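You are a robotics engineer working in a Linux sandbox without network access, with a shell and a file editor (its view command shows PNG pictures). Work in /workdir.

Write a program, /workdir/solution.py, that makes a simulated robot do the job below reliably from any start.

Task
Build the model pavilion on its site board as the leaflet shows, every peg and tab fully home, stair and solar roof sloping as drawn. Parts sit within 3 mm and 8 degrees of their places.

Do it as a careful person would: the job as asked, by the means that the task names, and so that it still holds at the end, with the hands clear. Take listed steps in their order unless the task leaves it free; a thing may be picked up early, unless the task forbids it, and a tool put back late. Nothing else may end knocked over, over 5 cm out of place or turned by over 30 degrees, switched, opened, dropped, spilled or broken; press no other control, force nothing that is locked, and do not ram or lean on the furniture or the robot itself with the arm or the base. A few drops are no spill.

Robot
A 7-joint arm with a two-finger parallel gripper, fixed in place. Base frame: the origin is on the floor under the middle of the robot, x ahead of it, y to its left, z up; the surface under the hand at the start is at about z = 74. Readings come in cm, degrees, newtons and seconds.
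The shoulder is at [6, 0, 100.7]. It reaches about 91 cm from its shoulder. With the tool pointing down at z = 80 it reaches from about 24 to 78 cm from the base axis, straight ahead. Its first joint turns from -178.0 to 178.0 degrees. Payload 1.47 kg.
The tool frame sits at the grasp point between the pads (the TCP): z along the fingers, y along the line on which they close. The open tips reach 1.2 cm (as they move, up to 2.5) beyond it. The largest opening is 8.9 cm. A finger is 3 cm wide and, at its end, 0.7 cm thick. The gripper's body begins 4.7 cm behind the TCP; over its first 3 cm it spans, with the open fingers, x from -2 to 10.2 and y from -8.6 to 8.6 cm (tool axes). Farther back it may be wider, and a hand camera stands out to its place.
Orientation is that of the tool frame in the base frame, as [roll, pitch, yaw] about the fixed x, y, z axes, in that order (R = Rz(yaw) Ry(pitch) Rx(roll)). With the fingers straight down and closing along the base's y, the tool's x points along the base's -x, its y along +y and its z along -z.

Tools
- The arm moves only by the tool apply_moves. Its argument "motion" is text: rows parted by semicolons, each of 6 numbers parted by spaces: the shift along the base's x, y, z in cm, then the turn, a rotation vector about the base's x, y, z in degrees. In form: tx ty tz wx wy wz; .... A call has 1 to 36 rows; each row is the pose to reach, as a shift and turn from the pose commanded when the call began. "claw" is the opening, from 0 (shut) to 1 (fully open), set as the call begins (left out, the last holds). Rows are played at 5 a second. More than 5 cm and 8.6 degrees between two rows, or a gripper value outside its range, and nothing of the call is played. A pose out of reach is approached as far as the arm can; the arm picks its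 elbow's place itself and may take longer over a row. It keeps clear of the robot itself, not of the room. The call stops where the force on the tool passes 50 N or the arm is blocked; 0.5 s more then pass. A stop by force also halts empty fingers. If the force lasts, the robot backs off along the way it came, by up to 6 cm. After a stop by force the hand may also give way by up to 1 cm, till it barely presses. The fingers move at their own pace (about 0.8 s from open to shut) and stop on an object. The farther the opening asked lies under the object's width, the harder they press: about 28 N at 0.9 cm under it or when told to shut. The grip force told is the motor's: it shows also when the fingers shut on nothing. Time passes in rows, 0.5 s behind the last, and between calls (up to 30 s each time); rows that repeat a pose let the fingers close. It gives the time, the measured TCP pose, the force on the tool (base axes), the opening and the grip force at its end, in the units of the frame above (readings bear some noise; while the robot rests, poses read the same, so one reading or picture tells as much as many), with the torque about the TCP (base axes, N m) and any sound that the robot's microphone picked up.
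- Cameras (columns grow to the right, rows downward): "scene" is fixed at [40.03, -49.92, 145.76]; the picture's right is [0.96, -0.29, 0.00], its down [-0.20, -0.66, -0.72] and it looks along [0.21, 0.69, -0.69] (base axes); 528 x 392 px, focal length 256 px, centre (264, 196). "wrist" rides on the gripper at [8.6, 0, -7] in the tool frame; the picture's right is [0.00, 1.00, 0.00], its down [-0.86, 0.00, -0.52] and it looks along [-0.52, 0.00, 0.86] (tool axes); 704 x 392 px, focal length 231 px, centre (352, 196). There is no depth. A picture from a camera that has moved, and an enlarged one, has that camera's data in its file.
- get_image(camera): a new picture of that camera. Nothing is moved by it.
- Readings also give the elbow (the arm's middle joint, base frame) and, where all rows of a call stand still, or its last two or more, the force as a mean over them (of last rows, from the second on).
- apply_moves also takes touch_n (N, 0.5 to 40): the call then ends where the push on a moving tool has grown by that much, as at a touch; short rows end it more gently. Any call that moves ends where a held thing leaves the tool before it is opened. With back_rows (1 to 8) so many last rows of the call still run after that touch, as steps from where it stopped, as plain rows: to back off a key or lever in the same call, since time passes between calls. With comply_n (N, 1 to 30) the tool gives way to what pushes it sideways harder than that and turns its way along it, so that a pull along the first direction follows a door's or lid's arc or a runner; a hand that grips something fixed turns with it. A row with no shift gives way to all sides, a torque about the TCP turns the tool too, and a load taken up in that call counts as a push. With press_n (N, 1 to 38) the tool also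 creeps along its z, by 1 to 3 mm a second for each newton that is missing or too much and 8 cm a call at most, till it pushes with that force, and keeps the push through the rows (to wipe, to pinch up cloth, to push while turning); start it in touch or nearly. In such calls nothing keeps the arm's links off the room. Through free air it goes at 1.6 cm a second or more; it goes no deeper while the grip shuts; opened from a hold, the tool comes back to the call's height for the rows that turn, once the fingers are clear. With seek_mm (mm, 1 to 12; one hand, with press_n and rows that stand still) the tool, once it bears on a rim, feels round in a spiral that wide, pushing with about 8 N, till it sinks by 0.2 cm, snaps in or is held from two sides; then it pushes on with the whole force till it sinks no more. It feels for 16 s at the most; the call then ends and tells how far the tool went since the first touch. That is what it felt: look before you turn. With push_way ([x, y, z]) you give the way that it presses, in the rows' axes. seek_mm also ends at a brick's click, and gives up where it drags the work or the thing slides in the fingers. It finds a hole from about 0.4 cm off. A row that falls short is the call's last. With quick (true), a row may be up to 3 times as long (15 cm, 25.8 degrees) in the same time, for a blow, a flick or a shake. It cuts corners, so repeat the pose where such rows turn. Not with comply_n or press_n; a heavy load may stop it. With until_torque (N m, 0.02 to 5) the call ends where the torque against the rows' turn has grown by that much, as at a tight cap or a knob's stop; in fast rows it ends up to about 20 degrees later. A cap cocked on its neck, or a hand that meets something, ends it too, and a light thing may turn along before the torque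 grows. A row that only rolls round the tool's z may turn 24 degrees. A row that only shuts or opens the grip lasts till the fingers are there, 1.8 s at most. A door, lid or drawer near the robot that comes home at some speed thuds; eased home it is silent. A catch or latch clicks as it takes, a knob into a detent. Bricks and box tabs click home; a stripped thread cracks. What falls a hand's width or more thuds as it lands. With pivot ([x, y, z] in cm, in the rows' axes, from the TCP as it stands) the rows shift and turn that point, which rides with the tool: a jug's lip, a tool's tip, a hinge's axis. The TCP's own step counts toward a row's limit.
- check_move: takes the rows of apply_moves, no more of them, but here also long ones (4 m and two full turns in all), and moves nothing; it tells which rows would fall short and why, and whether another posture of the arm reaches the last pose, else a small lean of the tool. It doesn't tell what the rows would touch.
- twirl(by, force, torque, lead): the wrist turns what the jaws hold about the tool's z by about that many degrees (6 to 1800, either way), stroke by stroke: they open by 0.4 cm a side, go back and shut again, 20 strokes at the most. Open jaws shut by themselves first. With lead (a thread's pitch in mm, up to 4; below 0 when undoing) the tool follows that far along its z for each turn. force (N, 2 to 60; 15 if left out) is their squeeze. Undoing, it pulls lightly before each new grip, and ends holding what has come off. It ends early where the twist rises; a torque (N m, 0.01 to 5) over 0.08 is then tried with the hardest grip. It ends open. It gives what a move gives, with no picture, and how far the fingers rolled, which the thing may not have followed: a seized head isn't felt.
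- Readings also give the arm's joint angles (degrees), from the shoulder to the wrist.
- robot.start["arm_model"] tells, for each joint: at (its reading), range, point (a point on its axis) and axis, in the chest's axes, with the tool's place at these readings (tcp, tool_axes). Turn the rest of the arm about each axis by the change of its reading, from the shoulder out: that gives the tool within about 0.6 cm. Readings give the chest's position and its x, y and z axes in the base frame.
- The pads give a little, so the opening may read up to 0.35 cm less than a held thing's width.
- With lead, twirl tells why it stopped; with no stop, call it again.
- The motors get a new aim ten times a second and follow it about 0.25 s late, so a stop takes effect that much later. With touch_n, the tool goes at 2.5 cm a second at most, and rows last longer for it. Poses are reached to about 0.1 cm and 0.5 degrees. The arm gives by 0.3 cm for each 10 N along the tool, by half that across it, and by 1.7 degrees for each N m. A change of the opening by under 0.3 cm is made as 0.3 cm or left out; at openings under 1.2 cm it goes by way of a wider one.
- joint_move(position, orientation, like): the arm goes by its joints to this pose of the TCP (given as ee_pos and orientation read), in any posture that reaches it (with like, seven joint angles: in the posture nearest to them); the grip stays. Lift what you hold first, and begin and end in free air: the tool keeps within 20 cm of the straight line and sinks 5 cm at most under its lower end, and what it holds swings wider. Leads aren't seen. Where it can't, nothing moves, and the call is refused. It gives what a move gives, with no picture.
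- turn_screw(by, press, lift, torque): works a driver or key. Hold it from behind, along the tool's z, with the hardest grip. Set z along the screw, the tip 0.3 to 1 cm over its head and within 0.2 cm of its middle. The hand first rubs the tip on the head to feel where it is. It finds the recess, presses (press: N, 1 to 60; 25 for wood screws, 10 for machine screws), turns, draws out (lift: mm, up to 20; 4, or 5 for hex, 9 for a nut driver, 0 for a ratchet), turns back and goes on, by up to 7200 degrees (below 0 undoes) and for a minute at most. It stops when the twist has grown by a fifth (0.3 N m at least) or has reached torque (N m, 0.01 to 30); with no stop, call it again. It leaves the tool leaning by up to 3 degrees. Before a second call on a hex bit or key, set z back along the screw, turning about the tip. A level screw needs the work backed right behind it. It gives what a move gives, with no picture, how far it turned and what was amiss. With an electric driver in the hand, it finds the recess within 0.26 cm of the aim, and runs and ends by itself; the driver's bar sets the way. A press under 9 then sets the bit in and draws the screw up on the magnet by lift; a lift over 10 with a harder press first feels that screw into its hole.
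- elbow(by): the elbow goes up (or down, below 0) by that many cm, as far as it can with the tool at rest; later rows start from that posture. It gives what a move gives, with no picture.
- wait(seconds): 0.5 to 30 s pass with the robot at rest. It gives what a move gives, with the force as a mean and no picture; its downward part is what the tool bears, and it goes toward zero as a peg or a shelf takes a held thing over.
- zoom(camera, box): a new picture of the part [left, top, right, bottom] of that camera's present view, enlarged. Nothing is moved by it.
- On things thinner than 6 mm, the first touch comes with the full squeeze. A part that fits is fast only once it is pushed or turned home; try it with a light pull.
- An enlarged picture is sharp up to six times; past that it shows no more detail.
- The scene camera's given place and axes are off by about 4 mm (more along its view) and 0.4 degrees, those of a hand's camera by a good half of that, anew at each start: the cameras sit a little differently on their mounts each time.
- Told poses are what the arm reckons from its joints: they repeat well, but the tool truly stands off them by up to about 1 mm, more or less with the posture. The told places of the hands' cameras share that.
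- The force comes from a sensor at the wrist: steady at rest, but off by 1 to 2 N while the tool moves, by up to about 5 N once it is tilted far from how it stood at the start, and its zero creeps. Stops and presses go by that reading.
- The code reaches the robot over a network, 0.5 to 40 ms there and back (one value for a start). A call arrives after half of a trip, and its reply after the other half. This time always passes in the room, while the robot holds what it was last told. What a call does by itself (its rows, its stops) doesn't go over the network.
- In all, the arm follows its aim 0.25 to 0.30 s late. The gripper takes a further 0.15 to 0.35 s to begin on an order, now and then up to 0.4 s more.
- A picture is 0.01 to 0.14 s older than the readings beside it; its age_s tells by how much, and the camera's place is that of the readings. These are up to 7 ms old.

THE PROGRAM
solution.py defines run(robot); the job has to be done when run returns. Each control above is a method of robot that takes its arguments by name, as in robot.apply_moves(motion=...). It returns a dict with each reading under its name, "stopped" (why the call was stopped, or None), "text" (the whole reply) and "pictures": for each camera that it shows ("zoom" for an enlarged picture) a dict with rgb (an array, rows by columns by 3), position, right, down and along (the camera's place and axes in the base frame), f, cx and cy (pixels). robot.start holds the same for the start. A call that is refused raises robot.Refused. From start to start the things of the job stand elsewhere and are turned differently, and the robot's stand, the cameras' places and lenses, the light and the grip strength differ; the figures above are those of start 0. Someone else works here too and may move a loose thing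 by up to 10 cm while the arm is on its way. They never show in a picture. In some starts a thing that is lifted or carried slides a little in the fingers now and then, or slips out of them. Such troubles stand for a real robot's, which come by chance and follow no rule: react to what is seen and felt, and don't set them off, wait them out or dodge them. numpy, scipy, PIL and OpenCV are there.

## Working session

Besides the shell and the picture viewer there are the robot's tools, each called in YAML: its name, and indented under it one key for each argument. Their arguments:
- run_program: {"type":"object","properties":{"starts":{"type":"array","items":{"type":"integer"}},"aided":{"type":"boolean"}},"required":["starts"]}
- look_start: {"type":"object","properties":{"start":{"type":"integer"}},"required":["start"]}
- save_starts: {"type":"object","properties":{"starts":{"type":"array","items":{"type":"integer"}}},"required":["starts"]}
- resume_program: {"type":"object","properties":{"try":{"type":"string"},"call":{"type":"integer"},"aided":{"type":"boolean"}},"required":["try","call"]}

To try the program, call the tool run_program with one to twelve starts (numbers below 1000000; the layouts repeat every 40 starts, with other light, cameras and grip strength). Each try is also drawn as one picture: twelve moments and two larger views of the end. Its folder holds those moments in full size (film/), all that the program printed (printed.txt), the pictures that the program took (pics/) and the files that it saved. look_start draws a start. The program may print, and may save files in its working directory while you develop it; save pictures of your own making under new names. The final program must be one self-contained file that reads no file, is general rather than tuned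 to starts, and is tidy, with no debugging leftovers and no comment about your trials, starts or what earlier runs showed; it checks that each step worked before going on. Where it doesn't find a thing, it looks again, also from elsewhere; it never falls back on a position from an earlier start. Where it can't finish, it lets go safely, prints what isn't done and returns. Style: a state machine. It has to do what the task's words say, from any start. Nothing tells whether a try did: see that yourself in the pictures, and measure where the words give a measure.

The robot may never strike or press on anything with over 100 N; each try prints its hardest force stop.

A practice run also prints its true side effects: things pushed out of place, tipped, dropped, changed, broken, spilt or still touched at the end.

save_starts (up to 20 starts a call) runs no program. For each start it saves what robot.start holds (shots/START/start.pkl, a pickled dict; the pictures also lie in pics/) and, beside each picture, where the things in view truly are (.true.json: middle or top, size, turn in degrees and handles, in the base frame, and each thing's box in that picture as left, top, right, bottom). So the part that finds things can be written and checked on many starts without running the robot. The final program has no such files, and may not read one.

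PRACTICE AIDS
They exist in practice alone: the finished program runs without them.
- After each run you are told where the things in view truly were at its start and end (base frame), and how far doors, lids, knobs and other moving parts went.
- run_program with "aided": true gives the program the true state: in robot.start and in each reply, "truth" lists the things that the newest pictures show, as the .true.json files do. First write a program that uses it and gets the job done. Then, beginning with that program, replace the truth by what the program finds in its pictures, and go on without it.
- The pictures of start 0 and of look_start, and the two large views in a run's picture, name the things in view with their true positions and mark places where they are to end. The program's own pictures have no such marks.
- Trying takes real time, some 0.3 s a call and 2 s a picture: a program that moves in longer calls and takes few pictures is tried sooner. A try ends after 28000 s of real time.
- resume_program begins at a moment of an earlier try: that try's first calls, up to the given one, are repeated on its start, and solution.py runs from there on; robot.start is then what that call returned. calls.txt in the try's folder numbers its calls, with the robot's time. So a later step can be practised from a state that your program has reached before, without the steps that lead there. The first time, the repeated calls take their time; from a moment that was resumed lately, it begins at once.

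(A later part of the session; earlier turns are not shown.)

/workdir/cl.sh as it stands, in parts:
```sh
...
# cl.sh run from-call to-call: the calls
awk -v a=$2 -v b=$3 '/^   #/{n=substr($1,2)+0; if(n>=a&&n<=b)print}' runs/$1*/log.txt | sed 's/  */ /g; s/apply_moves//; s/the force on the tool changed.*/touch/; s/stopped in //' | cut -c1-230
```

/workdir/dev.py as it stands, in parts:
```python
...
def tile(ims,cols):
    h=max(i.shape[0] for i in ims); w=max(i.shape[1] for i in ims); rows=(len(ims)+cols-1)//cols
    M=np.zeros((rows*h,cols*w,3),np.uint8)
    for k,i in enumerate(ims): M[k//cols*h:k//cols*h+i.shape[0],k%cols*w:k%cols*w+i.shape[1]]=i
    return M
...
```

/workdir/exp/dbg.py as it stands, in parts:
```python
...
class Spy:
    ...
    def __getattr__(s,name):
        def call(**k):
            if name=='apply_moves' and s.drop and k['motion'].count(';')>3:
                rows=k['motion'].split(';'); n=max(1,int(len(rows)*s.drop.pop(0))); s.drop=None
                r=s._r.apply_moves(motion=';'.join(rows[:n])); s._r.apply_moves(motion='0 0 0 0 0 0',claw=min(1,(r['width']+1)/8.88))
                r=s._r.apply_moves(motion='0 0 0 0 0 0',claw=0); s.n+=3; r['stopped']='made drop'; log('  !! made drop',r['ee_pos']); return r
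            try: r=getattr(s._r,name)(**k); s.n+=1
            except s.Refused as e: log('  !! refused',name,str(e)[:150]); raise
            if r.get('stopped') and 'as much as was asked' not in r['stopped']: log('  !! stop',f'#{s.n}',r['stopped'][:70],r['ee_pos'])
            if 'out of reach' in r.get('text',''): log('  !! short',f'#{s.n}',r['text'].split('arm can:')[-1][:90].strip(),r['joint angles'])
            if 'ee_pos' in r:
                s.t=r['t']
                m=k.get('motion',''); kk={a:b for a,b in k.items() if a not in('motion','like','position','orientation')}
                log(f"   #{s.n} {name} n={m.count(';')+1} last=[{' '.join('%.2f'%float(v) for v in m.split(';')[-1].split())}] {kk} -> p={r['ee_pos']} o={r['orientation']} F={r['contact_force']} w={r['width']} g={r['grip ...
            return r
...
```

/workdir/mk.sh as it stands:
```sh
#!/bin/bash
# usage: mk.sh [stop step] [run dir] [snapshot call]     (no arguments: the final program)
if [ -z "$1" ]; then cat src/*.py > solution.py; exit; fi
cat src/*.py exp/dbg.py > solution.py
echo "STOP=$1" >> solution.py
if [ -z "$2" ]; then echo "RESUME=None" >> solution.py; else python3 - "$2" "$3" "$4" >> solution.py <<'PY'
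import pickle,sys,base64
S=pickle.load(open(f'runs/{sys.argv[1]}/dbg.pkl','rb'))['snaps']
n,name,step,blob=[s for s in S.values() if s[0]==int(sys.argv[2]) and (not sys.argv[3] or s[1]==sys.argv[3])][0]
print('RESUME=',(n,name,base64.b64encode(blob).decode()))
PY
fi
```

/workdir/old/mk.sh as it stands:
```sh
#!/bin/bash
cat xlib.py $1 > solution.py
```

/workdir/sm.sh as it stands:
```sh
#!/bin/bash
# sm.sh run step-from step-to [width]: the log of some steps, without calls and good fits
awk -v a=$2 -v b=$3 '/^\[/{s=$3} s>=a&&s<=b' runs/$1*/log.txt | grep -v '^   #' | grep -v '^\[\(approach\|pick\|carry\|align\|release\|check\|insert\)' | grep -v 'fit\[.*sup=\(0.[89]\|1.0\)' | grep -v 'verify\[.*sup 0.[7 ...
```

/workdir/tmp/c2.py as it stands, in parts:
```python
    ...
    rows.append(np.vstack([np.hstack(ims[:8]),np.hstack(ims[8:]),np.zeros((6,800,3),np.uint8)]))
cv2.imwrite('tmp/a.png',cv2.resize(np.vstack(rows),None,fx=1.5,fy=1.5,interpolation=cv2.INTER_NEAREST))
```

```bash
cd /workdir; cat > tmp/c5.py <<'E'
from dev import *
ims=[]
for s in (162,80,88,84,99,171):
    im=cv2.imread(f'shots/{s}/pics/000_wrist.png'); cv2.putText(im,str(s),(5,25),0,0.8,(0,0,255),2); ims.append(im)
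cv2.imwrite('tmp/a.png',tile(ims,2))
E
python3 tmp/c5.py && ./mk.sh 20 && echo ok
```

```text
ok
```

View /workdir/tmp/a.png

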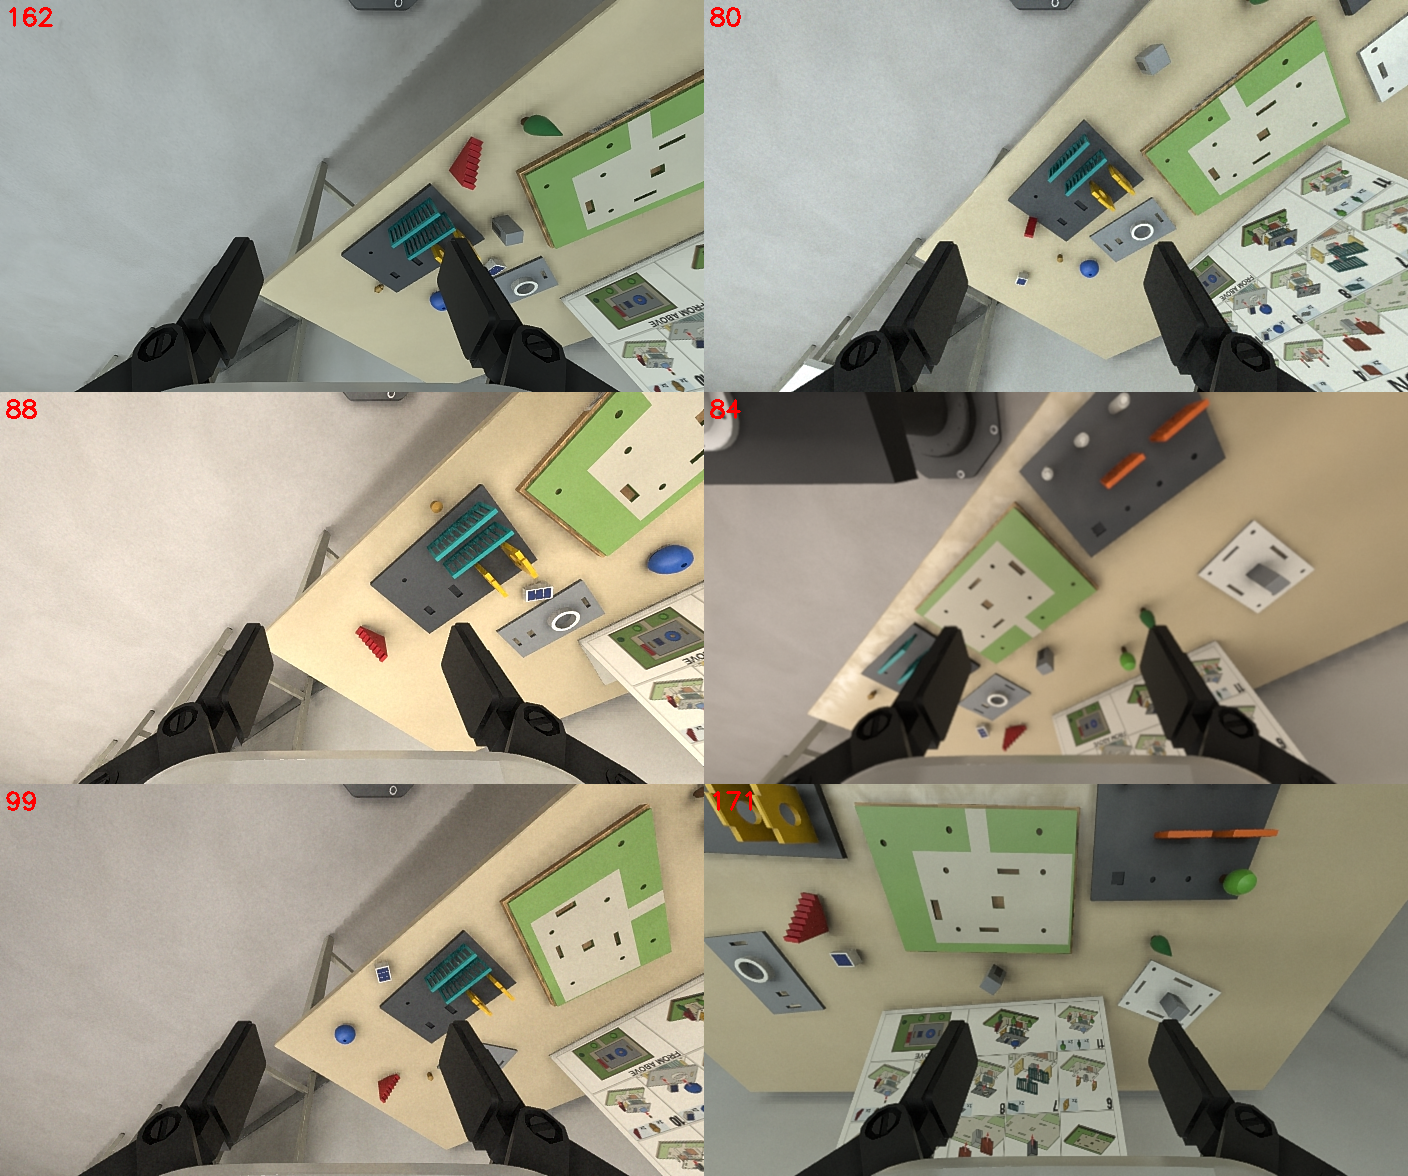

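run_program:
  starts: [162,80,88,84]

```text
start 162: the program ran to its end; ended at 814 s after 536 calls; force stops 0; side effects: none; picture: runs/040_start162/film.png
truly, at the start (base frame, cm): model site board middle [51.0, 31.0, 74.9], turned -52.0 degrees; grey lift core middle [61.0, 15.0, 76.5], turned 18.0 degrees; orange wall middle [18.5, 47.0, 76.9], turned -45.0 degrees; yellow end wall middle [63.3, 8.4, 77.2], turned -43.0 degrees; teal window screen middle [62.0, 1.9, 76.9], turned -43.0 degrees; round tree middle [37.4, 53.6, 76.8], turned -169.0 degrees; orange wall middle [23.6, 41.9, 76.9], turned -45.0 degrees; yellow end wall middle [66.6, 5.4, 77.2], turned -43.0 degrees; teal window screen middle [59.3, -1.0, 76.9], turned -43.0 degrees; round tree middle [38.9, 45.2, 76.8], turned -98.0 degrees; pointed tree middle [44.0, 12.8, 77.5], turned 58.0 degrees; red stair middle [49.0, 5.8, 76.8], turned -111.0 degrees; solar roof middle [71.8, 17.0, 75.1], turned 74.0 degrees; gold lantern middle [78.9, -4.8, 74.7], turned 70.0 degrees; white upper floor middle [28.0, 63.4, 76.5], turned -50.0 degrees; grey roof middle [78.6, 23.7, 74.9], turned -50.0 degrees
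truly, at the end (base frame, cm): model site board middle [51.0, 31.0, 74.9], turned -52.0 degrees; yellow end wall middle [46.8, 39.0, 83.0], turned 128.0 degrees; round tree middle [40.3, 33.4, 78.0], turned 97.0 degrees; yellow end wall middle [54.6, 28.9, 83.0], turned -52.0 degrees; round tree middle [47.0, 24.8, 78.0], turned -45.0 degrees; pointed tree middle [53.3, 18.9, 78.7], turned 19.0 degrees; solar roof middle [52.9, 31.2, 86.4], turned -52.0 degrees; gold lantern middle [49.4, 35.5, 90.1], turned 101.0 degrees; white upper floor middle [50.7, 33.9, 82.7], turned -52.0 degrees; grey roof middle [50.7, 34.0, 86.1], turned -52.0 degrees; blue dome middle [49.4, 35.5, 87.8], turned 92.0 degrees; leaflet middle [73.1, 56.9, 87.3], turned -41.0 degrees; model parts holder middle [23.0, 42.4, 74.5], turned -45.0 degrees
built 20 real 992 s 15:lay_ 16:hops3

start 80: the program ran to its end; ended at 818 s after 527 calls; force stops 0; side effects: none; picture: runs/040_start80/film.png
truly, at the start (base frame, cm): model site board middle [49.2, 36.6, 74.9], turned -45.0 degrees; grey lift core middle [37.9, 18.6, 76.5], turned -143.0 degrees; orange wall middle [14.9, 49.7, 76.9], turned -41.0 degrees; yellow end wall middle [55.9, 16.9, 77.2], turned -43.0 degrees; teal window screen middle [54.7, 10.3, 76.9], turned -43.0 degrees; round tree middle [23.2, 54.1, 76.8], turned -165.0 degrees; orange wall middle [20.4, 44.9, 76.9], turned -41.0 degrees; yellow end wall middle [59.2, 13.9, 77.2], turned -43.0 degrees; teal window screen middle [51.9, 7.4, 76.9], turned -43.0 degrees; round tree middle [34.1, 74.3, 76.8], turned 31.0 degrees; pointed tree middle [30.9, 30.5, 77.5], turned 71.0 degrees; red stair middle [68.6, 0.0, 76.9], turned 76.0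 degrees; solar roof middle [84.8, -3.1, 75.1], turned 70.0 degrees; gold lantern middle [77.4, 6.4, 75.2], turned -16.0 degrees; white upper floor middle [34.5, 57.7, 76.5], turned -40.0 degrees; grey roof middle [70.5, 22.1, 74.9], turned -49.0 degrees
truly, at the end (base frame, cm): model site board middle [49.2, 36.6, 74.9], turned -45.0 degrees; yellow end wall middle [44.1, 44.0, 83.0], turned 135.0 degrees; round tree middle [38.3, 37.7, 78.0], turned -62.0 degrees; yellow end wall middle [53.1, 34.9, 83.0], turned -45.0 degrees; round tree middle [46.0, 29.9, 78.0], turned 76.0 degrees; pointed tree middle [53.1, 24.9, 78.7], turned -3.0 degrees; solar roof middle [51.1, 37.0, 86.4], turned -45.0 degrees; gold lantern middle [47.2, 40.9, 90.1], turned 27.0 degrees; white upper floor middle [48.6, 39.5, 82.7], turned -45.0 degrees; grey roof middle [48.6, 39.5, 86.1], turned -45.0 degrees; blue dome middle [47.2, 40.9, 87.8], turned 177.0 degrees; leaflet middle [73.8, 51.3, 87.3], turned -27.0 degrees; model parts holder middle [19.8, 45.4, 74.5], turned -41.0 degrees; model parts holder middle [59.5, 8.9, 74.5], turned -43.0 degrees
built 20 real 1009 s 14:lay_

start 88: the program ran to its end; ended at 773 s after 543 calls; force stops 0; side effects: none; picture: runs/040_start88/film.png
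truly, at the start (base frame, cm): model site board middle [35.3, 28.9, 74.9], turned -30.0 degrees; grey lift core middle [34.8, 51.9, 76.5], turned -155.0 degrees; white column middle [4.9, 48.3, 77.2], turned -44.0 degrees; white column middle [8.5, 44.8, 77.2], turned -44.0 degrees; white column middle [12.0, 41.3, 77.2], turned -44.0 degrees; white column middle [15.6, 37.8, 77.2], turned -44.0 degrees; orange wall middle [9.4, 51.5, 76.9], turned -44.0 degrees; yellow end wall middle [50.9, 15.5, 77.2], turned -43.0 degrees; teal window screen middle [49.6, 9.0, 76.9], turned -43.0 degrees; round tree middle [36.3, 56.4, 75.2], turned 9.0 degrees; orange wall middle [14.6, 46.5, 76.9], turned -44.0 degrees; yellow end wall middle [54.2, 12.5, 77.2], turned -43.0 degrees; teal window screen middle [46.9, 6.0, 76.9], turned -43.0 degrees; round tree middle [4.0, 40.7, 76.8], turned 70.0 degrees; pointed tree middle [41.1, 54.2, 77.5], turned 137.0 degrees; red stair middle [67.9, -5.0, 76.8], turned -31.0 degrees
truly, at the end (base frame, cm): model site board middle [35.3, 28.8, 74.9], turned -30.0 degrees; yellow end wall middle [28.5, 34.7, 83.0], turned -30.0 degrees; round tree middle [33.9, 21.5, 78.0], turned -93.0 degrees; yellow end wall middle [39.5, 28.2, 83.0], turned -30.0 degrees; round tree middle [24.5, 27.1, 78.0], turned 172.0 degrees; pointed tree middle [42.0, 18.5, 78.7], turned 79.0 degrees; solar roof middle [37.1, 29.7, 86.4], turned -30.0 degrees; gold lantern middle [32.3, 32.5, 90.1], turned 96.0 degrees; white upper floor middle [34.0, 31.4, 82.7], turned 150.0 degrees; grey roof middle [34.0, 31.5, 86.1], turned -30.0 degrees; blue dome middle [32.3, 32.5, 87.8], turned -160.0 degrees; model parts holder middle [14.1, 47.0, 74.5],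 turned -44.0 degrees; model parts holder middle [54.4, 7.5, 74.5], turned -43.0 degrees; leaflet middle [62.4, 58.1, 87.3], turned -47.0 degrees
built 20 real 955 s 2:hops5

start 84: the program ran to its end; ended at 988 s after 713 calls; force stops 0; side effects: none; picture: runs/040_start84/film.png
truly, at the start (base frame, cm): model site board middle [34.6, 34.4, 74.9], turned 133.0 degrees; grey lift core middle [48.1, 41.2, 76.5], turned -58.0 degrees; white column middle [5.0, 53.9, 77.2], turned -50.0 degrees; white column middle [8.3, 50.1, 77.2], turned -50.0 degrees; white column middle [11.5, 46.3, 77.2], turned -50.0 degrees; white column middle [14.7, 42.5, 77.2], turned -50.0 degrees; orange wall middle [9.9, 56.7, 76.9], turned -50.0 degrees; yellow end wall middle [50.4, 22.3, 77.2], turned -49.0 degrees; teal window screen middle [48.5, 15.9, 76.9], turned -49.0 degrees; round tree middle [47.1, 57.0, 76.8], turned 134.0 degrees; orange wall middle [14.5, 51.2, 76.9], turned -50.0 degrees; yellow end wall middle [53.4, 18.9, 77.2], turned -49.0 degrees; teal window screen middle [45.4, 13.3, 76.9], turned -49.0 degrees; round tree middle [2.3, 63.6, 76.8], turned 142.0 degrees; pointed tree middle [37.4, 59.2, 77.5], turned -179.0 degrees; red stair middle [76.5, 32.5, 76.8], turned -165.0 degrees
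truly, at the end (base frame, cm): model site board middle [34.7, 34.3, 74.9], turned 133.0 degrees; orange wall middle [39.5, 32.8, 77.7], turned -47.0 degrees; yellow end wall middle [39.7, 26.8, 83.0], turned -47.0 degrees; round tree middle [38.1, 40.8, 78.0], turned 18.0 degrees; yellow end wall middle [31.0, 36.2, 83.0], turned 133.0 degrees; teal window screen middle [38.3, 34.2, 82.7], turned 133.0 degrees; round tree middle [45.6, 32.8, 78.0], turned 108.0 degrees; pointed tree middle [31.3, 46.1, 78.7], turned -162.0 degrees; red stair middle [28.4, 37.2, 78.0], turned 133.0 degrees; solar roof middle [33.0, 34.1, 86.4], turned 133.0 degrees; gold lantern middle [36.8, 30.1, 90.1], turned 177.0 degrees; white upper floor middle [35.4, 31.5, 82.7], turned 133.0 degrees; grey roof middle [35.4, 31.5, 86.1], turned 133.0 degrees; blue dome middle [36.8, 30.1, 87.8], turned -118.0 degrees; model parts holder middle [14.1, 51.8, 74.5], turned -50.0 degrees; model parts holder middle [53.1, 14.0, 74.5], turned -49.0 degrees
built 20 real 1148 s 1:reco 1:sear 13:reco 13:sear 13:lay_ 13:sear 13:back 13:sear 14:lay_
```

```bash
cd /workdir; for r in 040_start162 040_start80 040_start88 040_start84; do echo $r $(grep -m1 tint runs/$r/log.txt | cut -c1-30); awk '/^\[choose/{exit} /find /' runs/$r/log.txt | sed 's/  */ /g; s/find //; s/\[[^]]*\]//; s/yaw.*sup//; s/ [0-9.]*s$//; s/rack of.*:/rack/' | tr '\n' ';'; echo; grep 'fit\[' runs/$r/log.txt | sed 's/ d=.*sup=/ /; s/ n=.*//; s/#[0-9]* //' | awk '$NF<0.76' | tr '\n' ';'; echo; done; ./sm.sh 040_start84 13 13 | cut -c1-150
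```

```text
040_start162 tint [1.09 0.99 0.93] mount
 site board: 1.69   1.00; rack 1.53   0.88; rack 1.27   0.89; upper floor: 1.52   0.92; roof: 1.77   0.98; dome: 1.78   0.99; stair: 1.65   0.94; round tree: 1.67   0.94; round tree: 1.77   0.94; pointed tree: 1.54   0.92; solar roof: 1.13   0.91; lift core: 1.30   0.85; lantern: 1.04   0.87;
  fit[survey] site board: 0.63;
040_start80 tint [1.08 0.99 0.93] mount
 site board: 1.60   0.95; rack 1.43   0.84; rack 1.36   0.85; upper floor: 1.44   0.90; roof: 1.74   0.97; dome: 1.78   0.98; stair: 1.46   0.84; round tree: 1.77   0.92; round tree: 1.72   0.91; pointed tree: 1.68   0.93; solar roof: 1.03   0.91; lift core: 1.51   0.83; lantern: 1.42   0.90;
  fit[survey] site board: 0.69;  fit[confirm] round tree: 0.72;
040_start88 tint [1. 1. 1.] mount [-0.22
 site board: 0.00; site board: 1.40   0.77; rack 1.57   0.85; rack 1.38   0.89; upper floor: 1.52   0.94; roof: 1.78   0.97; dome: 1.83   0.99; stair: 1.37   0.90; round tree: 1.77   0.92; round tree: 1.14   0.75; pointed tree: 1.66   0.92; solar roof: 1.30   0.93; lift core: 1.68   0.86; lantern: 1.30   0.90;
  fit[survey] site board: 0.61;  fit[confirm] round tree: 0.75;  fit[confirm] round tree: 0.75;
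040_start84 tint [1. 1.01 0.99] mount
 site board: 1.56   0.92; rack 1.45   0.77; rack 1.32   0.80; upper floor: 1.41   0.87; roof: 1.69   0.92; dome: 1.67   0.91; stair: 1.40   0.81; round tree: 1.68   0.91; round tree: 1.71   0.92; pointed tree: 1.62   0.90; solar roof: 1.09   0.75; lift core: 1.46   0.77; lantern: 1.01   0.86;
  fit[survey] site board: 0.69;  fit[confirm] solar roof: 0.75;  fit[at] orange wall: 0.71;  fit[confirm] orange wall: 0.71;  fit[measure_load] orange wall: 0.74;  fit[check] column: 0.74;  fit[seat_in] upper floor: 0.00;  fit[measure_load] dome: 0.70;  fit[measure_load] dome: 0.73;  fit[check] dome: 0.10;  fit[confirm] dome: 0.01;  fit[measure_load] stair: 0.74;
 !! stop #387  9: the held thing left the tool [67.44, 13.59, 84.46]
[let_down] step 13 call 387 t=544 real=658
[recover] step 13 call 388 t=548 real=661
[search] step 13 call 390 t=551 real=662
 verify[track] #411 site board sup 0.69 off [0.12 0.25]
 find dome: 1.62 [69.65 4.4 75.46] yaw -85 tilt 179 sup 0.81 0.4s
[choose] step 13 call 411 t=564 real=679
 grasp dome G [1.8 0. -0.61] z [-0.87 0. 0.5] w 4.6 costs 1.86 4.44 6.10 play 1.3 1.3 lean 59>63 rest [71.58 -5.32 79.94] [-0.84 -0. -0.54]
 fit[confirm] #419 dome: d=[0. 0. 0.] r=[-0.07 0.05 -0.07] sup=0.76 n=910 at [69.63 4.39 76.38] tilt 179.6
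 fit[measure_load] #428 dome: d=[-0.19 0.04 0.35] r=[-0.12 0.71 -0.02] sup=0.70 n=419 at [71.72 -4.95 81.31] tilt 58.3
 fit[measure_load] #428 dome: d=[-0.28 0.04 0.45] r=[0.04 1.48 -0.19] sup=0.73 n=414 at [71.76 -4.83 81.34] tilt 59.1
 fit[measure_load] #431 dome: d=[-0.14 -0.03 0.12] r=[0.05 0.78 -0.09] sup=0.76 n=411 at [71.64 -5.16 81.32] tilt 58.4
[lay_down] step 13 call 431 t=603 real=715
 fit[check] #437 dome: d=[-0.32 0.04 -0.09] r=[0.65 -0.25 0.05] sup=0.10 n=455 at [71.31 -5.27 79.38] tilt 56.8
[search] step 13 call 437 t=611 real=721
 !! gone[review] #458 dome [71.59 -4.56 79.88]
 find dome: 1.70 [69.6 -9.95 75.52] yaw -1 tilt 3 sup 0.93 0.4s
[choose] step 13 call 458 t=628 real=741
 grasp dome G [0. 0. 2.46] z [0. 0. -1.] w 4.6 costs 1.71 0.02 0.47 play 1.3 1.3 lean 3>1 seat
[back_off] step 13 call 464 t=640 real=750
[choose] step 13 call 465 t=642 real=751
 grasp dome G [0. 0. 2.46] z [0. 0. -1.] w 4.6 costs 1.71 0.00 0.47 play 1.3 1.3 lean 1>1 seat
 !! gone[approach] #469 dome [69.53 -9.94 75.41]
 fit[confirm] #469 dome: d=[-0.01 0. 0.] r=[-0.01 -0.01 0.] sup=0.01 n=201 at [69.52 -9.95 74.51] tilt 0.7
[search] step 13 call 469 t=646 real=755
 !! gone[track] #490 site board [34.58 34.35 74.91]
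 find site board: 0.00 0.0s
 find dome: 1.70 [68.79 -4.12 75.52] yaw -0 tilt 2 sup 0.92 0.3s
 !! short #491 row 4 (row 4: the arm is stretched; short by 1.6 cm and 0.0 degrees)
joints allow a turn [-7.7, 54.4, 9.9, 20.6, -14.1, 107.4, -66.8]
 verify[review] #533 solar roof sup 0.65 off [0.12 0.78]
[choose] step 13 call 533 t=681 real=803
 grasp dome G [0. 0. 2.46] z [0. 0. -1.] w 4.6 costs 1.71 0.01 0.47 play 1.3 1.3 lean 2>0 seat
 == seated dome [0.05 0.02 -0.17] [-0.01 -0.14 0.] in tool [0.04 0.04 0.17] calls 2 -> release
[choose] step 13 call 552 t=718 real=846
 grasp solar roof G [0. -0.13 3.02] z [0. 0.26 -0.97] w 2.4 costs 0.89 0.25 0.37 play 1.3 1.3 lean 15>15 rest [61.99 34.97 74.56] [-0. -0. -1.]
```

run_program:
  starts: [53,99,171,217]

```text
start 53: the program ran to its end; ended at 990 s after 684 calls; force stops 0; side effects: none; picture: runs/041_start53/film.png
truly, at the start (base frame, cm): model site board middle [43.6, 26.5, 74.9], turned -45.0 degrees; grey lift core middle [25.1, 31.1, 75.3], turned 79.0 degrees; white column middle [8.1, 44.9, 77.2], turned -45.0 degrees; white column middle [11.7, 41.4, 77.2], turned -45.0 degrees; white column middle [15.2, 37.8, 77.2], turned -45.0 degrees; white column middle [18.7, 34.3, 77.2], turned -45.0 degrees; orange wall middle [12.7, 48.1, 76.9], turned -45.0 degrees; yellow end wall middle [54.7, 10.2, 77.2], turned -43.0 degrees; teal window screen middle [53.3, 3.7, 76.9], turned -43.0 degrees; round tree middle [8.7, 37.5, 76.8], turned -6.0 degrees; orange wall middle [17.8, 43.0, 76.9], turned -45.0 degrees; yellow end wall middle [57.9, 7.1, 77.2], turned -43.0 degrees; teal window screen middle [50.5, 0.8, 76.9], turned -43.0 degrees; round tree middle [38.6, 45.6, 76.8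], turned 96.0 degrees; pointed tree middle [25.9, 47.9, 77.5], turned 129.0 degrees; red stair middle [36.0, 13.1, 76.8], turned -12.0 degrees
truly, at the end (base frame, cm): model site board middle [43.6, 26.5, 74.9], turned -45.0 degrees; yellow end wall middle [38.5, 33.9, 83.0], turned 135.0 degrees; round tree middle [40.4, 19.8, 78.0], turned 144.0 degrees; yellow end wall middle [47.5, 24.8, 83.0], turned -45.0 degrees; round tree middle [32.6, 27.6, 78.0], turned 80.0 degrees; pointed tree middle [47.4, 14.8, 78.7], turned 43.0 degrees; solar roof middle [45.4, 26.9, 86.4], turned -46.0 degrees; gold lantern middle [41.6, 30.8, 90.1], turned 59.0 degrees; white upper floor middle [43.0, 29.4, 82.7], turned -45.0 degrees; grey roof middle [43.0, 29.4, 86.1], turned -45.0 degrees; blue dome middle [41.5, 30.8, 87.8], turned 41.0 degrees; model parts holder middle [58.1, 2.2, 74.5], turned -43.0 degrees; model parts holder middle [17.4, 43.5, 74.5], turned -45.0 degrees; leaflet middle [62.6, 59.1, 87.3], turned -50.0 degrees
built 20 real 1130 s 0:hops5 0:hops13 10:set_ 10:lay_ 14:sear 16:reco 16:sear

start 99: the program ran to its end; ended at 992 s after 631 calls; force stops 0; side effects: none; picture: runs/041_start99/film.png
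truly, at the start (base frame, cm): model site board middle [49.0, 29.5, 74.9], turned -140.0 degrees; grey lift core middle [34.5, 39.4, 76.5], turned -53.0 degrees; orange wall middle [16.3, 51.6, 76.9], turned -45.0 degrees; yellow end wall middle [58.9, 16.3, 77.2], turned -40.0 degrees; teal window screen middle [57.9, 9.6, 76.9], turned -40.0 degrees; round tree middle [18.5, 64.5, 76.8], turned -130.0 degrees; orange wall middle [21.4, 46.5, 76.9], turned -45.0 degrees; yellow end wall middle [62.3, 13.4, 77.2], turned -40.0 degrees; teal window screen middle [55.4, 6.6, 76.9], turned -40.0 degrees; round tree middle [6.9, 55.3, 76.8], turned 131.0 degrees; pointed tree middle [31.4, 34.6, 77.5], turned 179.0 degrees; red stair middle [89.1, -0.6, 76.8], turned -145.0 degrees; solar roof middle [57.5, -4.2, 75.1], turned 105.0 degrees; gold lantern middle [87.1, 9.5, 75.2], turned 159.0 degrees; white upper floor middle [37.0, 63.8, 76.5], turned 146.0 degrees; grey roof middle [81.9, 20.0, 74.9], turned 76.0 degrees
truly, at the end (base frame, cm): model site board middle [49.1, 29.5, 74.9], turned -140.0 degrees; white column middle [54.3, 37.2, 78.0], turned -81.0 degrees; yellow end wall middle [56.9, 34.1, 83.0], turned 40.0 degrees; round tree middle [51.1, 40.3, 78.0], turned -76.0 degrees; yellow end wall middle [47.1, 25.9, 83.0], turned 40.0 degrees; teal window screen middle [49.5, 33.1, 82.7], turned 40.0 degrees; round tree middle [42.6, 33.3, 78.0], turned 174.0 degrees; pointed tree middle [37.1, 26.6, 78.7], turned 177.0 degrees; red stair middle [45.9, 23.3, 78.0], turned -140.0 degrees; solar roof middle [49.4, 27.7, 86.4], turned -140.0 degrees; gold lantern middle [53.6, 31.2, 90.1], turned -133.0 degrees; white upper floor middle [52.0, 30.0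, 82.7], turned 40.0 degrees; grey roof middle [52.1, 30.0, 86.1], turned -140.0 degrees; blue dome middle [53.6, 31.2, 87.8], turned -33.0 degrees; model parts holder middle [62.8, 8.5, 74.5], turned -40.0 degrees; leaflet middle [71.1, 58.0, 87.3], turned -41.0 degrees
built 20 real 1424 s 1:hops5 2:hops5 15:hops4 16:reco 16:sear 16:lay_ 16:lay_

start 171: the program ran to its end; ended at 747 s after 501 calls; force stops 0; side effects: none; picture: runs/041_start171/film.png
truly, at the start (base frame, cm): model site board middle [43.6, -7.9, 74.9], turned -91.0 degrees; grey lift core middle [57.2, -7.6, 76.5], turned -130.0 degrees; white column middle [31.5, 25.7, 77.2], turned -90.0 degrees; white column middle [31.6, 20.7, 77.2], turned -90.0 degrees; white column middle [31.6, 15.7, 77.2], turned -90.0 degrees; white column middle [31.7, 10.7, 77.2], turned -90.0 degrees; orange wall middle [37.0, 24.7, 76.9], turned -90.0 degrees; yellow end wall middle [35.0, -27.6, 77.2], turned -93.0 degrees; teal window screen middle [29.2, -30.9, 76.9], turned -93.0 degrees; round tree middle [42.2, 25.8, 77.2], turned -90.0 degrees; orange wall middle [37.1, 17.5, 76.9], turned -90.0 degrees; yellow end wall middle [34.8, -32.1, 77.2], turned -93.0 degrees; teal window screen middle [25.2, -30.7, 76.9], turned -93.0 degrees; round tree middle [25.1, -4.6, 76.8], turned -21.0 degrees; pointed tree middle [51.1, 18.4, 77.5], turned 126.0 degrees; red stair middle [46.7, -33.0, 76.8], turned -102.0 degrees
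truly, at the end (base frame, cm): model site board middle [43.6, -7.9, 74.9], turned -91.0 degrees; white column middle [49.3, 0.9, 78.0], turned -136.0 degrees; white column middle [41.3, 1.0, 78.0], turned -61.0 degrees; yellow end wall middle [45.3, 1.0, 83.0], turned 89.0 degrees; round tree middle [36.7, 0.7, 78.0], turned 2.0 degrees; orange wall middle [41.1, -3.5, 77.7], turned -91.0 degrees; yellow end wall middle [45.1, -11.9, 83.0], turned -91.0 degrees; teal window screen middle [41.2, -5.4, 82.7], turned -91.0 degrees; round tree middle [36.5, -10.2, 78.0], turned -140.0 degrees; pointed tree middle [37.8, -18.8, 78.7], turned 37.0 degrees; solar roof middle [45.2, -9.0, 86.4], turned -91.0 degrees; gold lantern middle [45.2, -3.5, 90.1], turned 144.0 degrees; white upper floor middle [45.2, -5.5, 82.7], turned -91.0 degrees; grey roof middle [45.2, -5.5, 86.1], turned -91.0 degrees; blue dome middle [45.2, -3.5, 87.8], turned -134.0 degrees; leaflet middle [73.5, -8.9, 87.3], turned -86.0 degrees
built 20 real 860 s

start 217: the program ran to its end; ended at 854 s after 600 calls; force stops 0; side effects: none; picture: runs/041_start217/film.png
truly, at the start (base frame, cm): model site board middle [44.0, 6.4, 74.9], turned -83.0 degrees; grey lift core middle [28.8, 3.5, 76.5], turned -110.0 degrees; white column middle [32.5, 41.0, 77.2], turned -90.0 degrees; white column middle [32.5, 36.0, 77.2], turned -90.0 degrees; white column middle [32.5, 31.0, 77.2], turned -90.0 degrees; white column middle [32.5, 26.0, 77.2], turned -90.0 degrees; orange wall middle [38.0, 40.0, 76.9], turned -90.0 degrees; yellow end wall middle [41.1, -18.1, 77.2], turned -96.0 degrees; teal window screen middle [35.1, -21.0, 76.9], turned -96.0 degrees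; round tree middle [46.9, 32.4, 76.8], turned -115.0 degrees; orange wall middle [38.0, 32.8, 76.9], turned -90.0 degrees; yellow end wall middle [40.7, -22.6, 77.2], turned -96.0 degrees; teal window screen middle [31.1, -20.6, 76.9], turned -96.0 degrees; round tree middle [31.3, 48.9, 76.8], turned 63.0 degrees; pointed tree middle [59.4, 15.9, 77.5], turned -50.0 degrees; red stair middle [31.8, -11.5, 76.8], turned -82.0 degrees
truly, at the end (base frame, cm): model site board middle [44.0, 6.4, 74.9], turned -83.0 degrees; white column middle [48.4, 15.9, 78.0], turned -129.0 degrees; white column middle [40.4, 14.9, 78.0], turned -38.0 degrees; white column middle [42.0, 2.2, 78.0], turned -128.0 degrees; yellow end wall middle [44.5, 15.4, 83.0], turned 97.0 degrees; round tree middle [36.0, 14.0, 78.0], turned 12.0 degrees; orange wall middle [41.0, 10.4, 77.7], turned -83.0 degrees; yellow end wall middle [46.0, 2.7, 83.0], turned -83.0 degrees; teal window screen middle [41.3, 8.6, 82.7], turned 97.0 degrees; round tree middle [37.3, 3.0, 78.0], turned 75.0 degrees; pointed tree middle [39.9, -5.2, 78.7], turned -121.0 degrees; solar roof middle [45.7, 5.6, 86.4], turned -83.0 degrees; gold lantern middle [45.1, 11.1, 90.1], turned -169.0 degrees; white upper floor middle [45.2, 9.1, 82.7], turned -83.0 degrees; grey roof middle [45.3, 9.1, 86.1], turned -83.0 degrees; blue dome middle [45.1, 11.1, 87.8], turned -160.0 degrees
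built 20 real 1079 s 11:hops4 13:reco 13:sear 18:hops5
```

```bash
cd /workdir; cp -r src old/src_041; ./sm.sh 041_start53 0 0 | tail -12; ./sm.sh 041_start53 10 10; ./sm.sh 041_start53 14 14 | head
```

```text
 grasp lift core G [1.98 0. 3.52] z [-0.71 0. -0.71] w 2.6 costs 0.85 3.47 2.32 play 1.3 1.3 lean 45>45 seat
 fit[measure_load] #110 lift core: d=[0.1 0.01 0.03] r=[-0.21 -2.05 -0.07] sup=0.79 n=460 at [42.98 29.24 77.06] tilt 1.7
 fit[measure_load] #113 lift core: d=[0.04 0.01 -0.06] r=[-0.06 -1.27 -0.28] sup=0.77 n=460 at [42.95 29.34 77.22] tilt 1.5
 fit[measure_load] #116 lift core: d=[-0.03 0.01 0.06] r=[-0.26 1.32 0.05] sup=0.78 n=393 at [43. 29.28 77.14] tilt 1.3
 == seated lift core [0. -0.03 1.73] [0.11 -0.06 0.01] in tool [-1.2 -0.02 -1.25] calls 16 -> align
 fit[measure_load] #134 lift core: d=[0.01 0.01 -0.06] r=[0.11 -1.41 -0.22] sup=0.77 n=434 at [42.99 29.28 77.57] tilt 1.4
 == seated lift core [-0.02 0.01 1.75] [-0.05 -0.04 0.05] in tool [-1.15 -0. -1.31] calls 40 -> align
 fit[measure_load] #176 lift core: d=[0. -0.01 -0.03] r=[-0.02 -0.27 -0.13] sup=0.76 n=460 at [42.96 29.33 77.58] tilt 0.4
 == seated lift core [-0.01 0.04 0.17] [0.24 -0.16 -0.19] in tool [-0.08 0.02 -0.15] calls 8 -> release
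 fit[check] #188 lift core: d=[-0.03 0.01 0.] r=[-0.19 -0.21 -0.18] sup=0.79 n=638 at [42.94 29.31 75.81] tilt 0.3
[choose] step 0 call 188 t=217 real=297
 grasp orange wall G [0. 0. 4.12] z [0. 0. -1.] w 4.8 costs 0.60 0.71 0.00 play 0.9 1.3 lean 0>0 seat
[set_aside] step 10 call 379 t=513 real=586
[lay_down] step 10 call 390 t=526 real=608
 fit[check] #396 window screen: d=[0.05 0.01 -0.05] r=[0.23 -0.47 -0.04] sup=0.66 n=351 at [-0.22 59.73 74.56] tilt 0.2
[choose] step 10 call 396 t=533 real=616
 grasp window screen G [0. 0. 5.79] z [0. 0. -1.] w 0.6 costs 0.73 0.07 0.89 play 1.3 0.9 lean 0>0 seat
 == seated window screen [0.06 0.06 0.03] [0.01 0.28 0.33] in tool [0. -0.08 -0.03] calls 2 -> release
[choose] step 10 call 415 t=568 real=661
 grasp window screen G [0. 0. 4.89] z [0. 0. -1.] w 0.6 costs 0.51 0.00 0.89 play 1.3 0.9 lean 0>0 seat
 !! gone[approach] #476 solar roof [55.22 -8.81 75.24]
 fit[confirm] #476 solar roof: d=[-0.08 0.24 0.02] r=[0.45 1.21 2.62] sup=0.35 n=666 at [55.21 -8.51 74.69] tilt 9.1
 !! flipped[confirm] #476 solar roof tilt 9>171 lead 5.1
[search] step 14 call 476 t=679 real=786
 find solar roof: 1.66 [54.52 -8.7 75.2] yaw -176 tilt 35 sup 0.94 2.3s
[choose] step 14 call 497 t=693 real=805
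 grasp solar roof G [-0.48 0. 3.28] z [0.5 0. -0.87] w 3.6 costs 2.38 0.23 1.20 play 1.3 1.3 lean 5>30 seat
 == seated solar roof [0.07 0.01 0.02] [-0.24 -0.16 0.11] in tool [-0.05 0.06 0.01] calls 2 -> release
[choose] step 14 call 520 t=732 real=847
 grasp lantern G [0. 0. 2.83] z [0. 0. -1.] w 1.5 costs 1.31 0.00 0.03 play 1.3 1.3 lean 0>0 seat
```

```bash
cd /workdir; awk '/^\[/{s=$3} s==0' runs/041_start53/log.txt | awk '/^\[carry/{p=1} p' | sed 's/  */ /g; s/apply_moves//; s/the force on the tool changed.*/touch/; s/stopped in //; s/ g=.*q=\[[^]]*\]//; s/last=\[[^]]*\]//' | grep -v ' {} ' | cut -c1-170 | head -50
```

```text
[carry] step 0 call 106 t=109 real=210
 #108  n=6  {'touch_n': 5} -> p=[41.56, 30.67, 80.61] o=[-179.8, 44.9, 134.8] F=[-0.9, 0.5, -0.5] w=2.6 
[align] step 0 call 108 t=116 real=216
 fit[measure_load] #110 lift core: d=[0.1 0.01 0.03] r=[-0.21 -2.05 -0.07] sup=0.79 n=460 at [42.98 29.24 77.06] tilt 1.7
 #111  n=2  {'touch_n': 5} -> p=[41.61, 30.69, 80.79] o=[-179.8, 43.4, 134.8] F=[-0.6, 0.5, -0.4] w=2.6 
 fit[measure_load] #113 lift core: d=[ 0.04 0.01 -0.06] r=[-0.06 -1.27 -0.28] sup=0.77 n=460 at [42.95 29.34 77.22] tilt 1.5
 #114  n=2  {'touch_n': 5} -> p=[41.72, 30.57, 80.8] o=[-179.7, 41.9, 134.3] F=[-0.6, 0.8, -0.5] w=2.6 
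 fit[measure_load] #116 lift core: d=[-0.03 0.01 0.06] r=[-0.26 1.32 0.05] sup=0.78 n=393 at [43. 29.28 77.14] tilt 1.3
[insert] step 0 call 116 t=119 real=223
 #118  n=18  {'touch_n': 9} -> p=[41.63, 30.71, 79.89] o=[180.0, 43.5, 133.9] F=[-1.0, 0.6, -0.6] w=2.6 STOP row 10: touch
 #121  n=18  {'touch_n': 9} -> p=[41.79, 30.66, 79.99] o=[-179.6, 43.6, 134.1] F=[-0.6, 0.3, -0.3] w=2.6 STOP row 9: touch
 #124  n=19  {'touch_n': 9} -> p=[41.49, 30.77, 79.95] o=[-179.8, 43.1, 134.4] F=[-0.7, 0.5, -0.2] w=2.6 STOP row 10: touch
 #127  n=19  {'touch_n': 9} -> p=[41.58, 30.54, 80.0] o=[-179.1, 43.1, 134.6] F=[-0.6, 0.5, 0.2] w=2.6 STOP row 10: touch
 #130  n=19  {'touch_n': 9} -> p=[41.64, 30.75, 79.91] o=[-179.9, 43.4, 133.9] F=[-0.9, 0.6, -0.5] w=2.6 STOP row 10: touch
 == seated lift core [ 0. -0.03 1.73] [ 0.11 -0.06 0.01] in tool [-1.2 -0.02 -1.25] calls 16 -> align
[align] step 0 call 132 t=142 real=240
 fit[measure_load] #134 lift core: d=[ 0.01 0.01 -0.06] r=[ 0.11 -1.41 -0.22] sup=0.77 n=434 at [42.99 29.28 77.57] tilt 1.4
[insert] step 0 call 134 t=142 real=241
 #136  n=17  {'touch_n': 9} -> p=[41.73, 30.65, 79.96] o=[-179.8, 42.1, 134.2] F=[-1.1, 0.4, -0.7] w=2.6 STOP row 8: touch
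 #139  n=18  {'touch_n': 9} -> p=[41.78, 30.49, 80.03] o=[-179.8, 41.9, 134.0] F=[-0.8, 0.6, 0.1] w=2.6 STOP row 8: touch
 #142  n=19  {'touch_n': 9} -> p=[41.58, 30.68, 80.01] o=[-179.8, 41.6, 134.4] F=[-0.7, 0.3, -0.1] w=2.6 STOP row 9: touch
 #145  n=19  {'touch_n': 9} -> p=[41.62, 30.48, 80.06] o=[-179.7, 42.0, 133.8] F=[-0.8, 0.5, 0.0] w=2.6 STOP row 9: touch
 #148  n=19  {'touch_n': 9} -> p=[41.78, 30.78, 80.07] o=[179.6, 41.9, 133.6] F=[-0.8, 0.7, -0.2] w=2.6 STOP row 9: touch
 #151  n=20  {'touch_n': 9} -> p=[41.69, 30.39, 80.05] o=[-179.8, 42.0, 134.3] F=[-0.9, 0.5, 0.1] w=2.6 STOP row 9: touch
 #154  n=20  {'touch_n': 9} -> p=[41.88, 30.57, 80.04] o=[-179.8, 41.9, 134.1] F=[-0.8, 0.5, 0.1] w=2.6 STOP row 9: touch
 #157  n=19  {'touch_n': 9} -> p=[41.48, 30.66, 80.06] o=[-179.6, 41.7, 134.1] F=[-0.8, 0.3, 0.1] w=2.6 STOP row 9: touch
 #160  n=20  {'touch_n': 9} -> p=[41.69, 30.79, 80.03] o=[179.6, 42.1, 133.8] F=[-0.9, 0.6, -0.2] w=2.6 STOP row 9: touch
 #163  n=20  {'touch_n': 9} -> p=[41.85, 30.39, 80.03] o=[-179.8, 42.0, 134.1] F=[-0.9, 0.6, 0.1] w=2.6 STOP row 9: touch
 #166  n=20  {'touch_n': 9} -> p=[41.53, 30.84, 79.98] o=[-179.8, 41.6, 134.0] F=[-1.0, 0.3, 0.1] w=2.6 STOP row 10: touch
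 #169  n=20  {'touch_n': 9} -> p=[41.74, 30.32, 80.06] o=[-179.8, 42.0, 134.3] F=[-1.0, 0.5, 0.1] w=2.6 STOP row 10: touch
 #172  n=20  {'touch_n': 9} -> p=[42.05, 30.48, 80.06] o=[-179.9, 41.9, 134.1] F=[-0.8, 0.6, 0.0] w=2.6 STOP row 10: touch
 == seated lift core [-0.02 0.01 1.75] [-0.05 -0.04 0.05] in tool [-1.15 -0. -1.31] calls 40 -> align
[align] step 0 call 174 t=200 real=282
 fit[measure_load] #176 lift core: d=[ 0. -0.01 -0.03] r=[-0.02 -0.27 -0.13] sup=0.76 n=460 at [42.96 29.33 77.58] tilt 0.4
[insert] step 0 call 176 t=200 real=284
 #178  n=17  {'touch_n': 9} -> p=[41.68, 30.64, 79.57] o=[180.0, 41.7, 133.9] F=[-0.9, 0.4, -0.2] w=2.6 STOP row 12: touch
 #181  n=18  {'touch_n': 9} -> p=[41.83, 30.46, 80.06] o=[180.0, 41.6, 133.8] F=[-0.9, 0.3, 0.0] w=2.6 STOP row 7: touch
 #184  n=20  {'touch_n': 9} -> p=[41.69, 30.62, 79.57] o=[179.6, 41.5, 133.4] F=[-1.2, 0.3, 0.0] w=2.6 STOP row 15: touch
 == seated lift core [-0.01 0.04 0.17] [ 0.24 -0.16 -0.19] in tool [-0.08 0.02 -0.15] calls 8 -> release
[release] step 0 call 184 t=214 real=294
 #185  n=1  {'claw': 0.4391891891891892} -> p=[41.69, 30.62, 79.57] o=[179.6, 41.5, 133.4] F=[-0.8, 0.5, -0.3] w=3.89 
[check] step 0 call 186 t=217 real=295
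 fit[check] #188 lift core: d=[-0.03 0.01 0. ] r=[-0.19 -0.21 -0.18] sup=0.79 n=638 at [42.94 29.31 75.81] tilt 0.3
[choose] step 0 call 188 t=217 real=297
 grasp orange wall G [0. 0. 4.12] z [ 0. 0. -1.] w 4.8 costs 0.60 0.71 0.00 play 0.9 1.3 lean 0>0 seat
```

```bash
cd /workdir; awk '/^\[/{s=$3} s==10' runs/041_start53/log.txt | sed 's/  */ /g; s/apply_moves//; s/the force on the tool changed.*/touch/; s/stopped in //; s/ g=.*el=[0-9.]*//' | cut -c1-200 | sed -n 5,30p; ./sm.sh 041_start53 9 9 | tail -2
```

```text
[pick] step 10 call 368 t=490 real=551
 #369  n=2 last=[-0.02 -0.01 -1.57 0.28 0.08 0.03] {} -> p=[53.26, 3.65, 84.8] o=[179.9, -0.2, -43.6] F=[0.0, -0.1, -0.1] w=1.93 q=[10, 10, -6, 126, 1, 44, 47] 
 #370  n=10 last=[0.01 0.00 -5.00 0.06 0.03 0.04] {'touch_n': 4} -> p=[53.28, 3.67, 79.8] o=[179.9, -0.2, -43.6] F=[0.0, -0.2, -0.1] w=1.93 q=[10, 16, -5, 127, 2, 37, 46] 
 #371  n=1 last=[0.01 -0.00 0.00 0.06 0.03 0.04] {} -> p=[53.36, 3.67, 79.81] o=[-179.8, 0.1, -43.6] F=[0.2, 0.2, 0.1] w=1.93 q=[10, 16, -5, 127, 3, 36, 46] 
 #372  n=1 last=[0.00 0.00 0.00 0.00 0.00 0.00] {'claw': 0.0} -> p=[53.34, 3.62, 79.8] o=[-179.8, 0.0, -43.6] F=[0.2, -0.3, 0.0] w=0.59 q=[10, 16, -5, 127, 3, 36, 46] 
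 #373  n=4 last=[0.00 0.00 1.10 0.00 0.00 0.00] {} -> p=[53.32, 3.63, 80.94] o=[-179.8, 0.1, -43.6] F=[-0.2, -0.4, -0.3] w=0.59 q=[10, 15, -5, 127, 2, 38, 46] 
[carry] step 10 call 373 t=498 real=558
 #374  n=20 last=[-7.49 28.38 11.77 -0.00 -0.03 -1.78] {} -> p=[45.78, 32.02, 92.67] o=[-179.9, 0.1, -45.1] F=[-0.1, -0.2, -0.3] w=0.59 q=[31, 10, 9, 112, -2, 58, 85] 
 #375  n=13 last=[0.01 0.00 -5.62 -0.00 -0.01 -0.04] {'touch_n': 5} -> p=[45.89, 32.06, 87.42] o=[-179.9, 0.1, -45.1] F=[-0.1, -0.2, 0.4] w=0.59 q=[31, 14, 8, 115, -3, 50, 86] STOP row 13: touch
 #376  n=5 last=[0.00 0.00 4.00 0.00 0.00 0.00] {} -> p=[45.88, 32.07, 91.46] o=[-179.9, 0.1, -45.1] F=[-0.1, -0.3, -0.5] w=0.59 q=[30, 11, 9, 112, -2, 57, 85] 
[carry] step 10 call 376 t=507 real=575
 #377  n=3 last=[-0.06 -0.04 0.83 -0.01 -0.05 -0.18] {} -> p=[45.86, 32.02, 92.25] o=[-179.9, 0.1, -45.1] F=[0.2, -0.1, -0.1] w=0.59 q=[30, 10, 9, 112, -2, 58, 85] 
 #378  n=12 last=[-0.01 0.00 -5.20 -0.00 -0.01 -0.04] {'touch_n': 5} -> p=[45.86, 32.1, 87.41] o=[-180.0, 0.1, -45.1] F=[-0.1, -0.4, 0.7] w=0.59 q=[31, 14, 9, 115, -3, 51, 86] STOP row 12: touch
 #379  n=5 last=[0.00 0.00 4.00 0.00 0.00 0.00] {} -> p=[45.86, 32.06, 91.42] o=[-179.9, 0.1, -45.1] F=[0.0, -0.2, -0.3] w=0.59 q=[30, 11, 9, 113, -2, 56, 85] 
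[set_aside] step 10 call 379 t=513 real=586
[carry] step 10 call 379 t=513 real=586
 #380  n=35 last=[-46.13 27.62 -9.30 0.08 -0.23 141.10] {} -> p=[-0.24, 59.66, 82.13] o=[-179.8, -0.1, 95.8] F=[-0.3, -0.1, -0.4] w=0.59 q=[66, 40, 38, 93, -28, 56, 17] 
 #381  n=4 last=[-0.01 0.01 -1.35 0.00 -0.04 0.04] {'touch_n': 5} -> p=[-0.24, 59.7, 80.76] o=[-179.8, -0.1, 95.8] F=[0.1, 0.3, 0.8] w=0.59 q=[66, 42, 37, 94, -29, 54, 18] 
[align] step 10 call 381 t=522 real=600
 fit[measure_load] #383 window screen: d=[0.13 0.06 0.12] r=[-0.59 -3.4 0.28] sup=0.88 n=188 at [-0.16 59.6 75.77] tilt 3.4
 #384  n=2 last=[-0.02 -0.23 0.11 3.32 0.90 0.32] {'touch_n': 5} -> p=[-0.29, 59.48, 80.85] o=[-179.3, -3.4, 96.2] F=[-0.1, -0.2, 0.5] w=0.59 q=[64, 39, 37, 98, -30, 49, 18] 
 fit[measure_load] #386 window screen: d=[ 0.03 -0.02 0.21] r=[-0.17 1.91 -0.2 ] sup=0.85 n=197 at [-0.31 59.81 75.66] tilt 1.8
 #387  n=2 last=[0.02 0.02 0.22 -1.90 -0.05 -0.15] {'touch_n': 5} -> p=[-0.26, 59.48, 81.07] o=[-179.2, -1.7, 96.2] F=[-0.2, -0.2, -0.2] w=0.59 q=[65, 40, 38, 96, -29, 52, 17] 
 fit[measure_load] #389 window screen: d=[-0.22 0. 0.89] r=[ 0.16 4.14 -0.02] sup=0.99 n=202 at [-0.3 59.71 75. ] tilt 4.3
 #390  n=5 last=[-0.04 0.39 0.88 -4.12 -0.61 0.01] {'touch_n': 5} -> p=[-0.28, 59.83, 81.97] o=[-179.1, 2.6, 96.1] F=[0.1, -0.2, -0.3] w=0.59 q=[67, 43, 37, 89, -27, 60, 16] 
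[lay_down] step 10 call 390 t=526 real=608
[choose] step 9 call 364 t=483 real=543
 grasp window screen G [0. 0. 4.89] z [0. 0. -1.] w 0.6 costs 0.51 0.08 0.89 play 1.3 0.9 lean 0>0 seat
```

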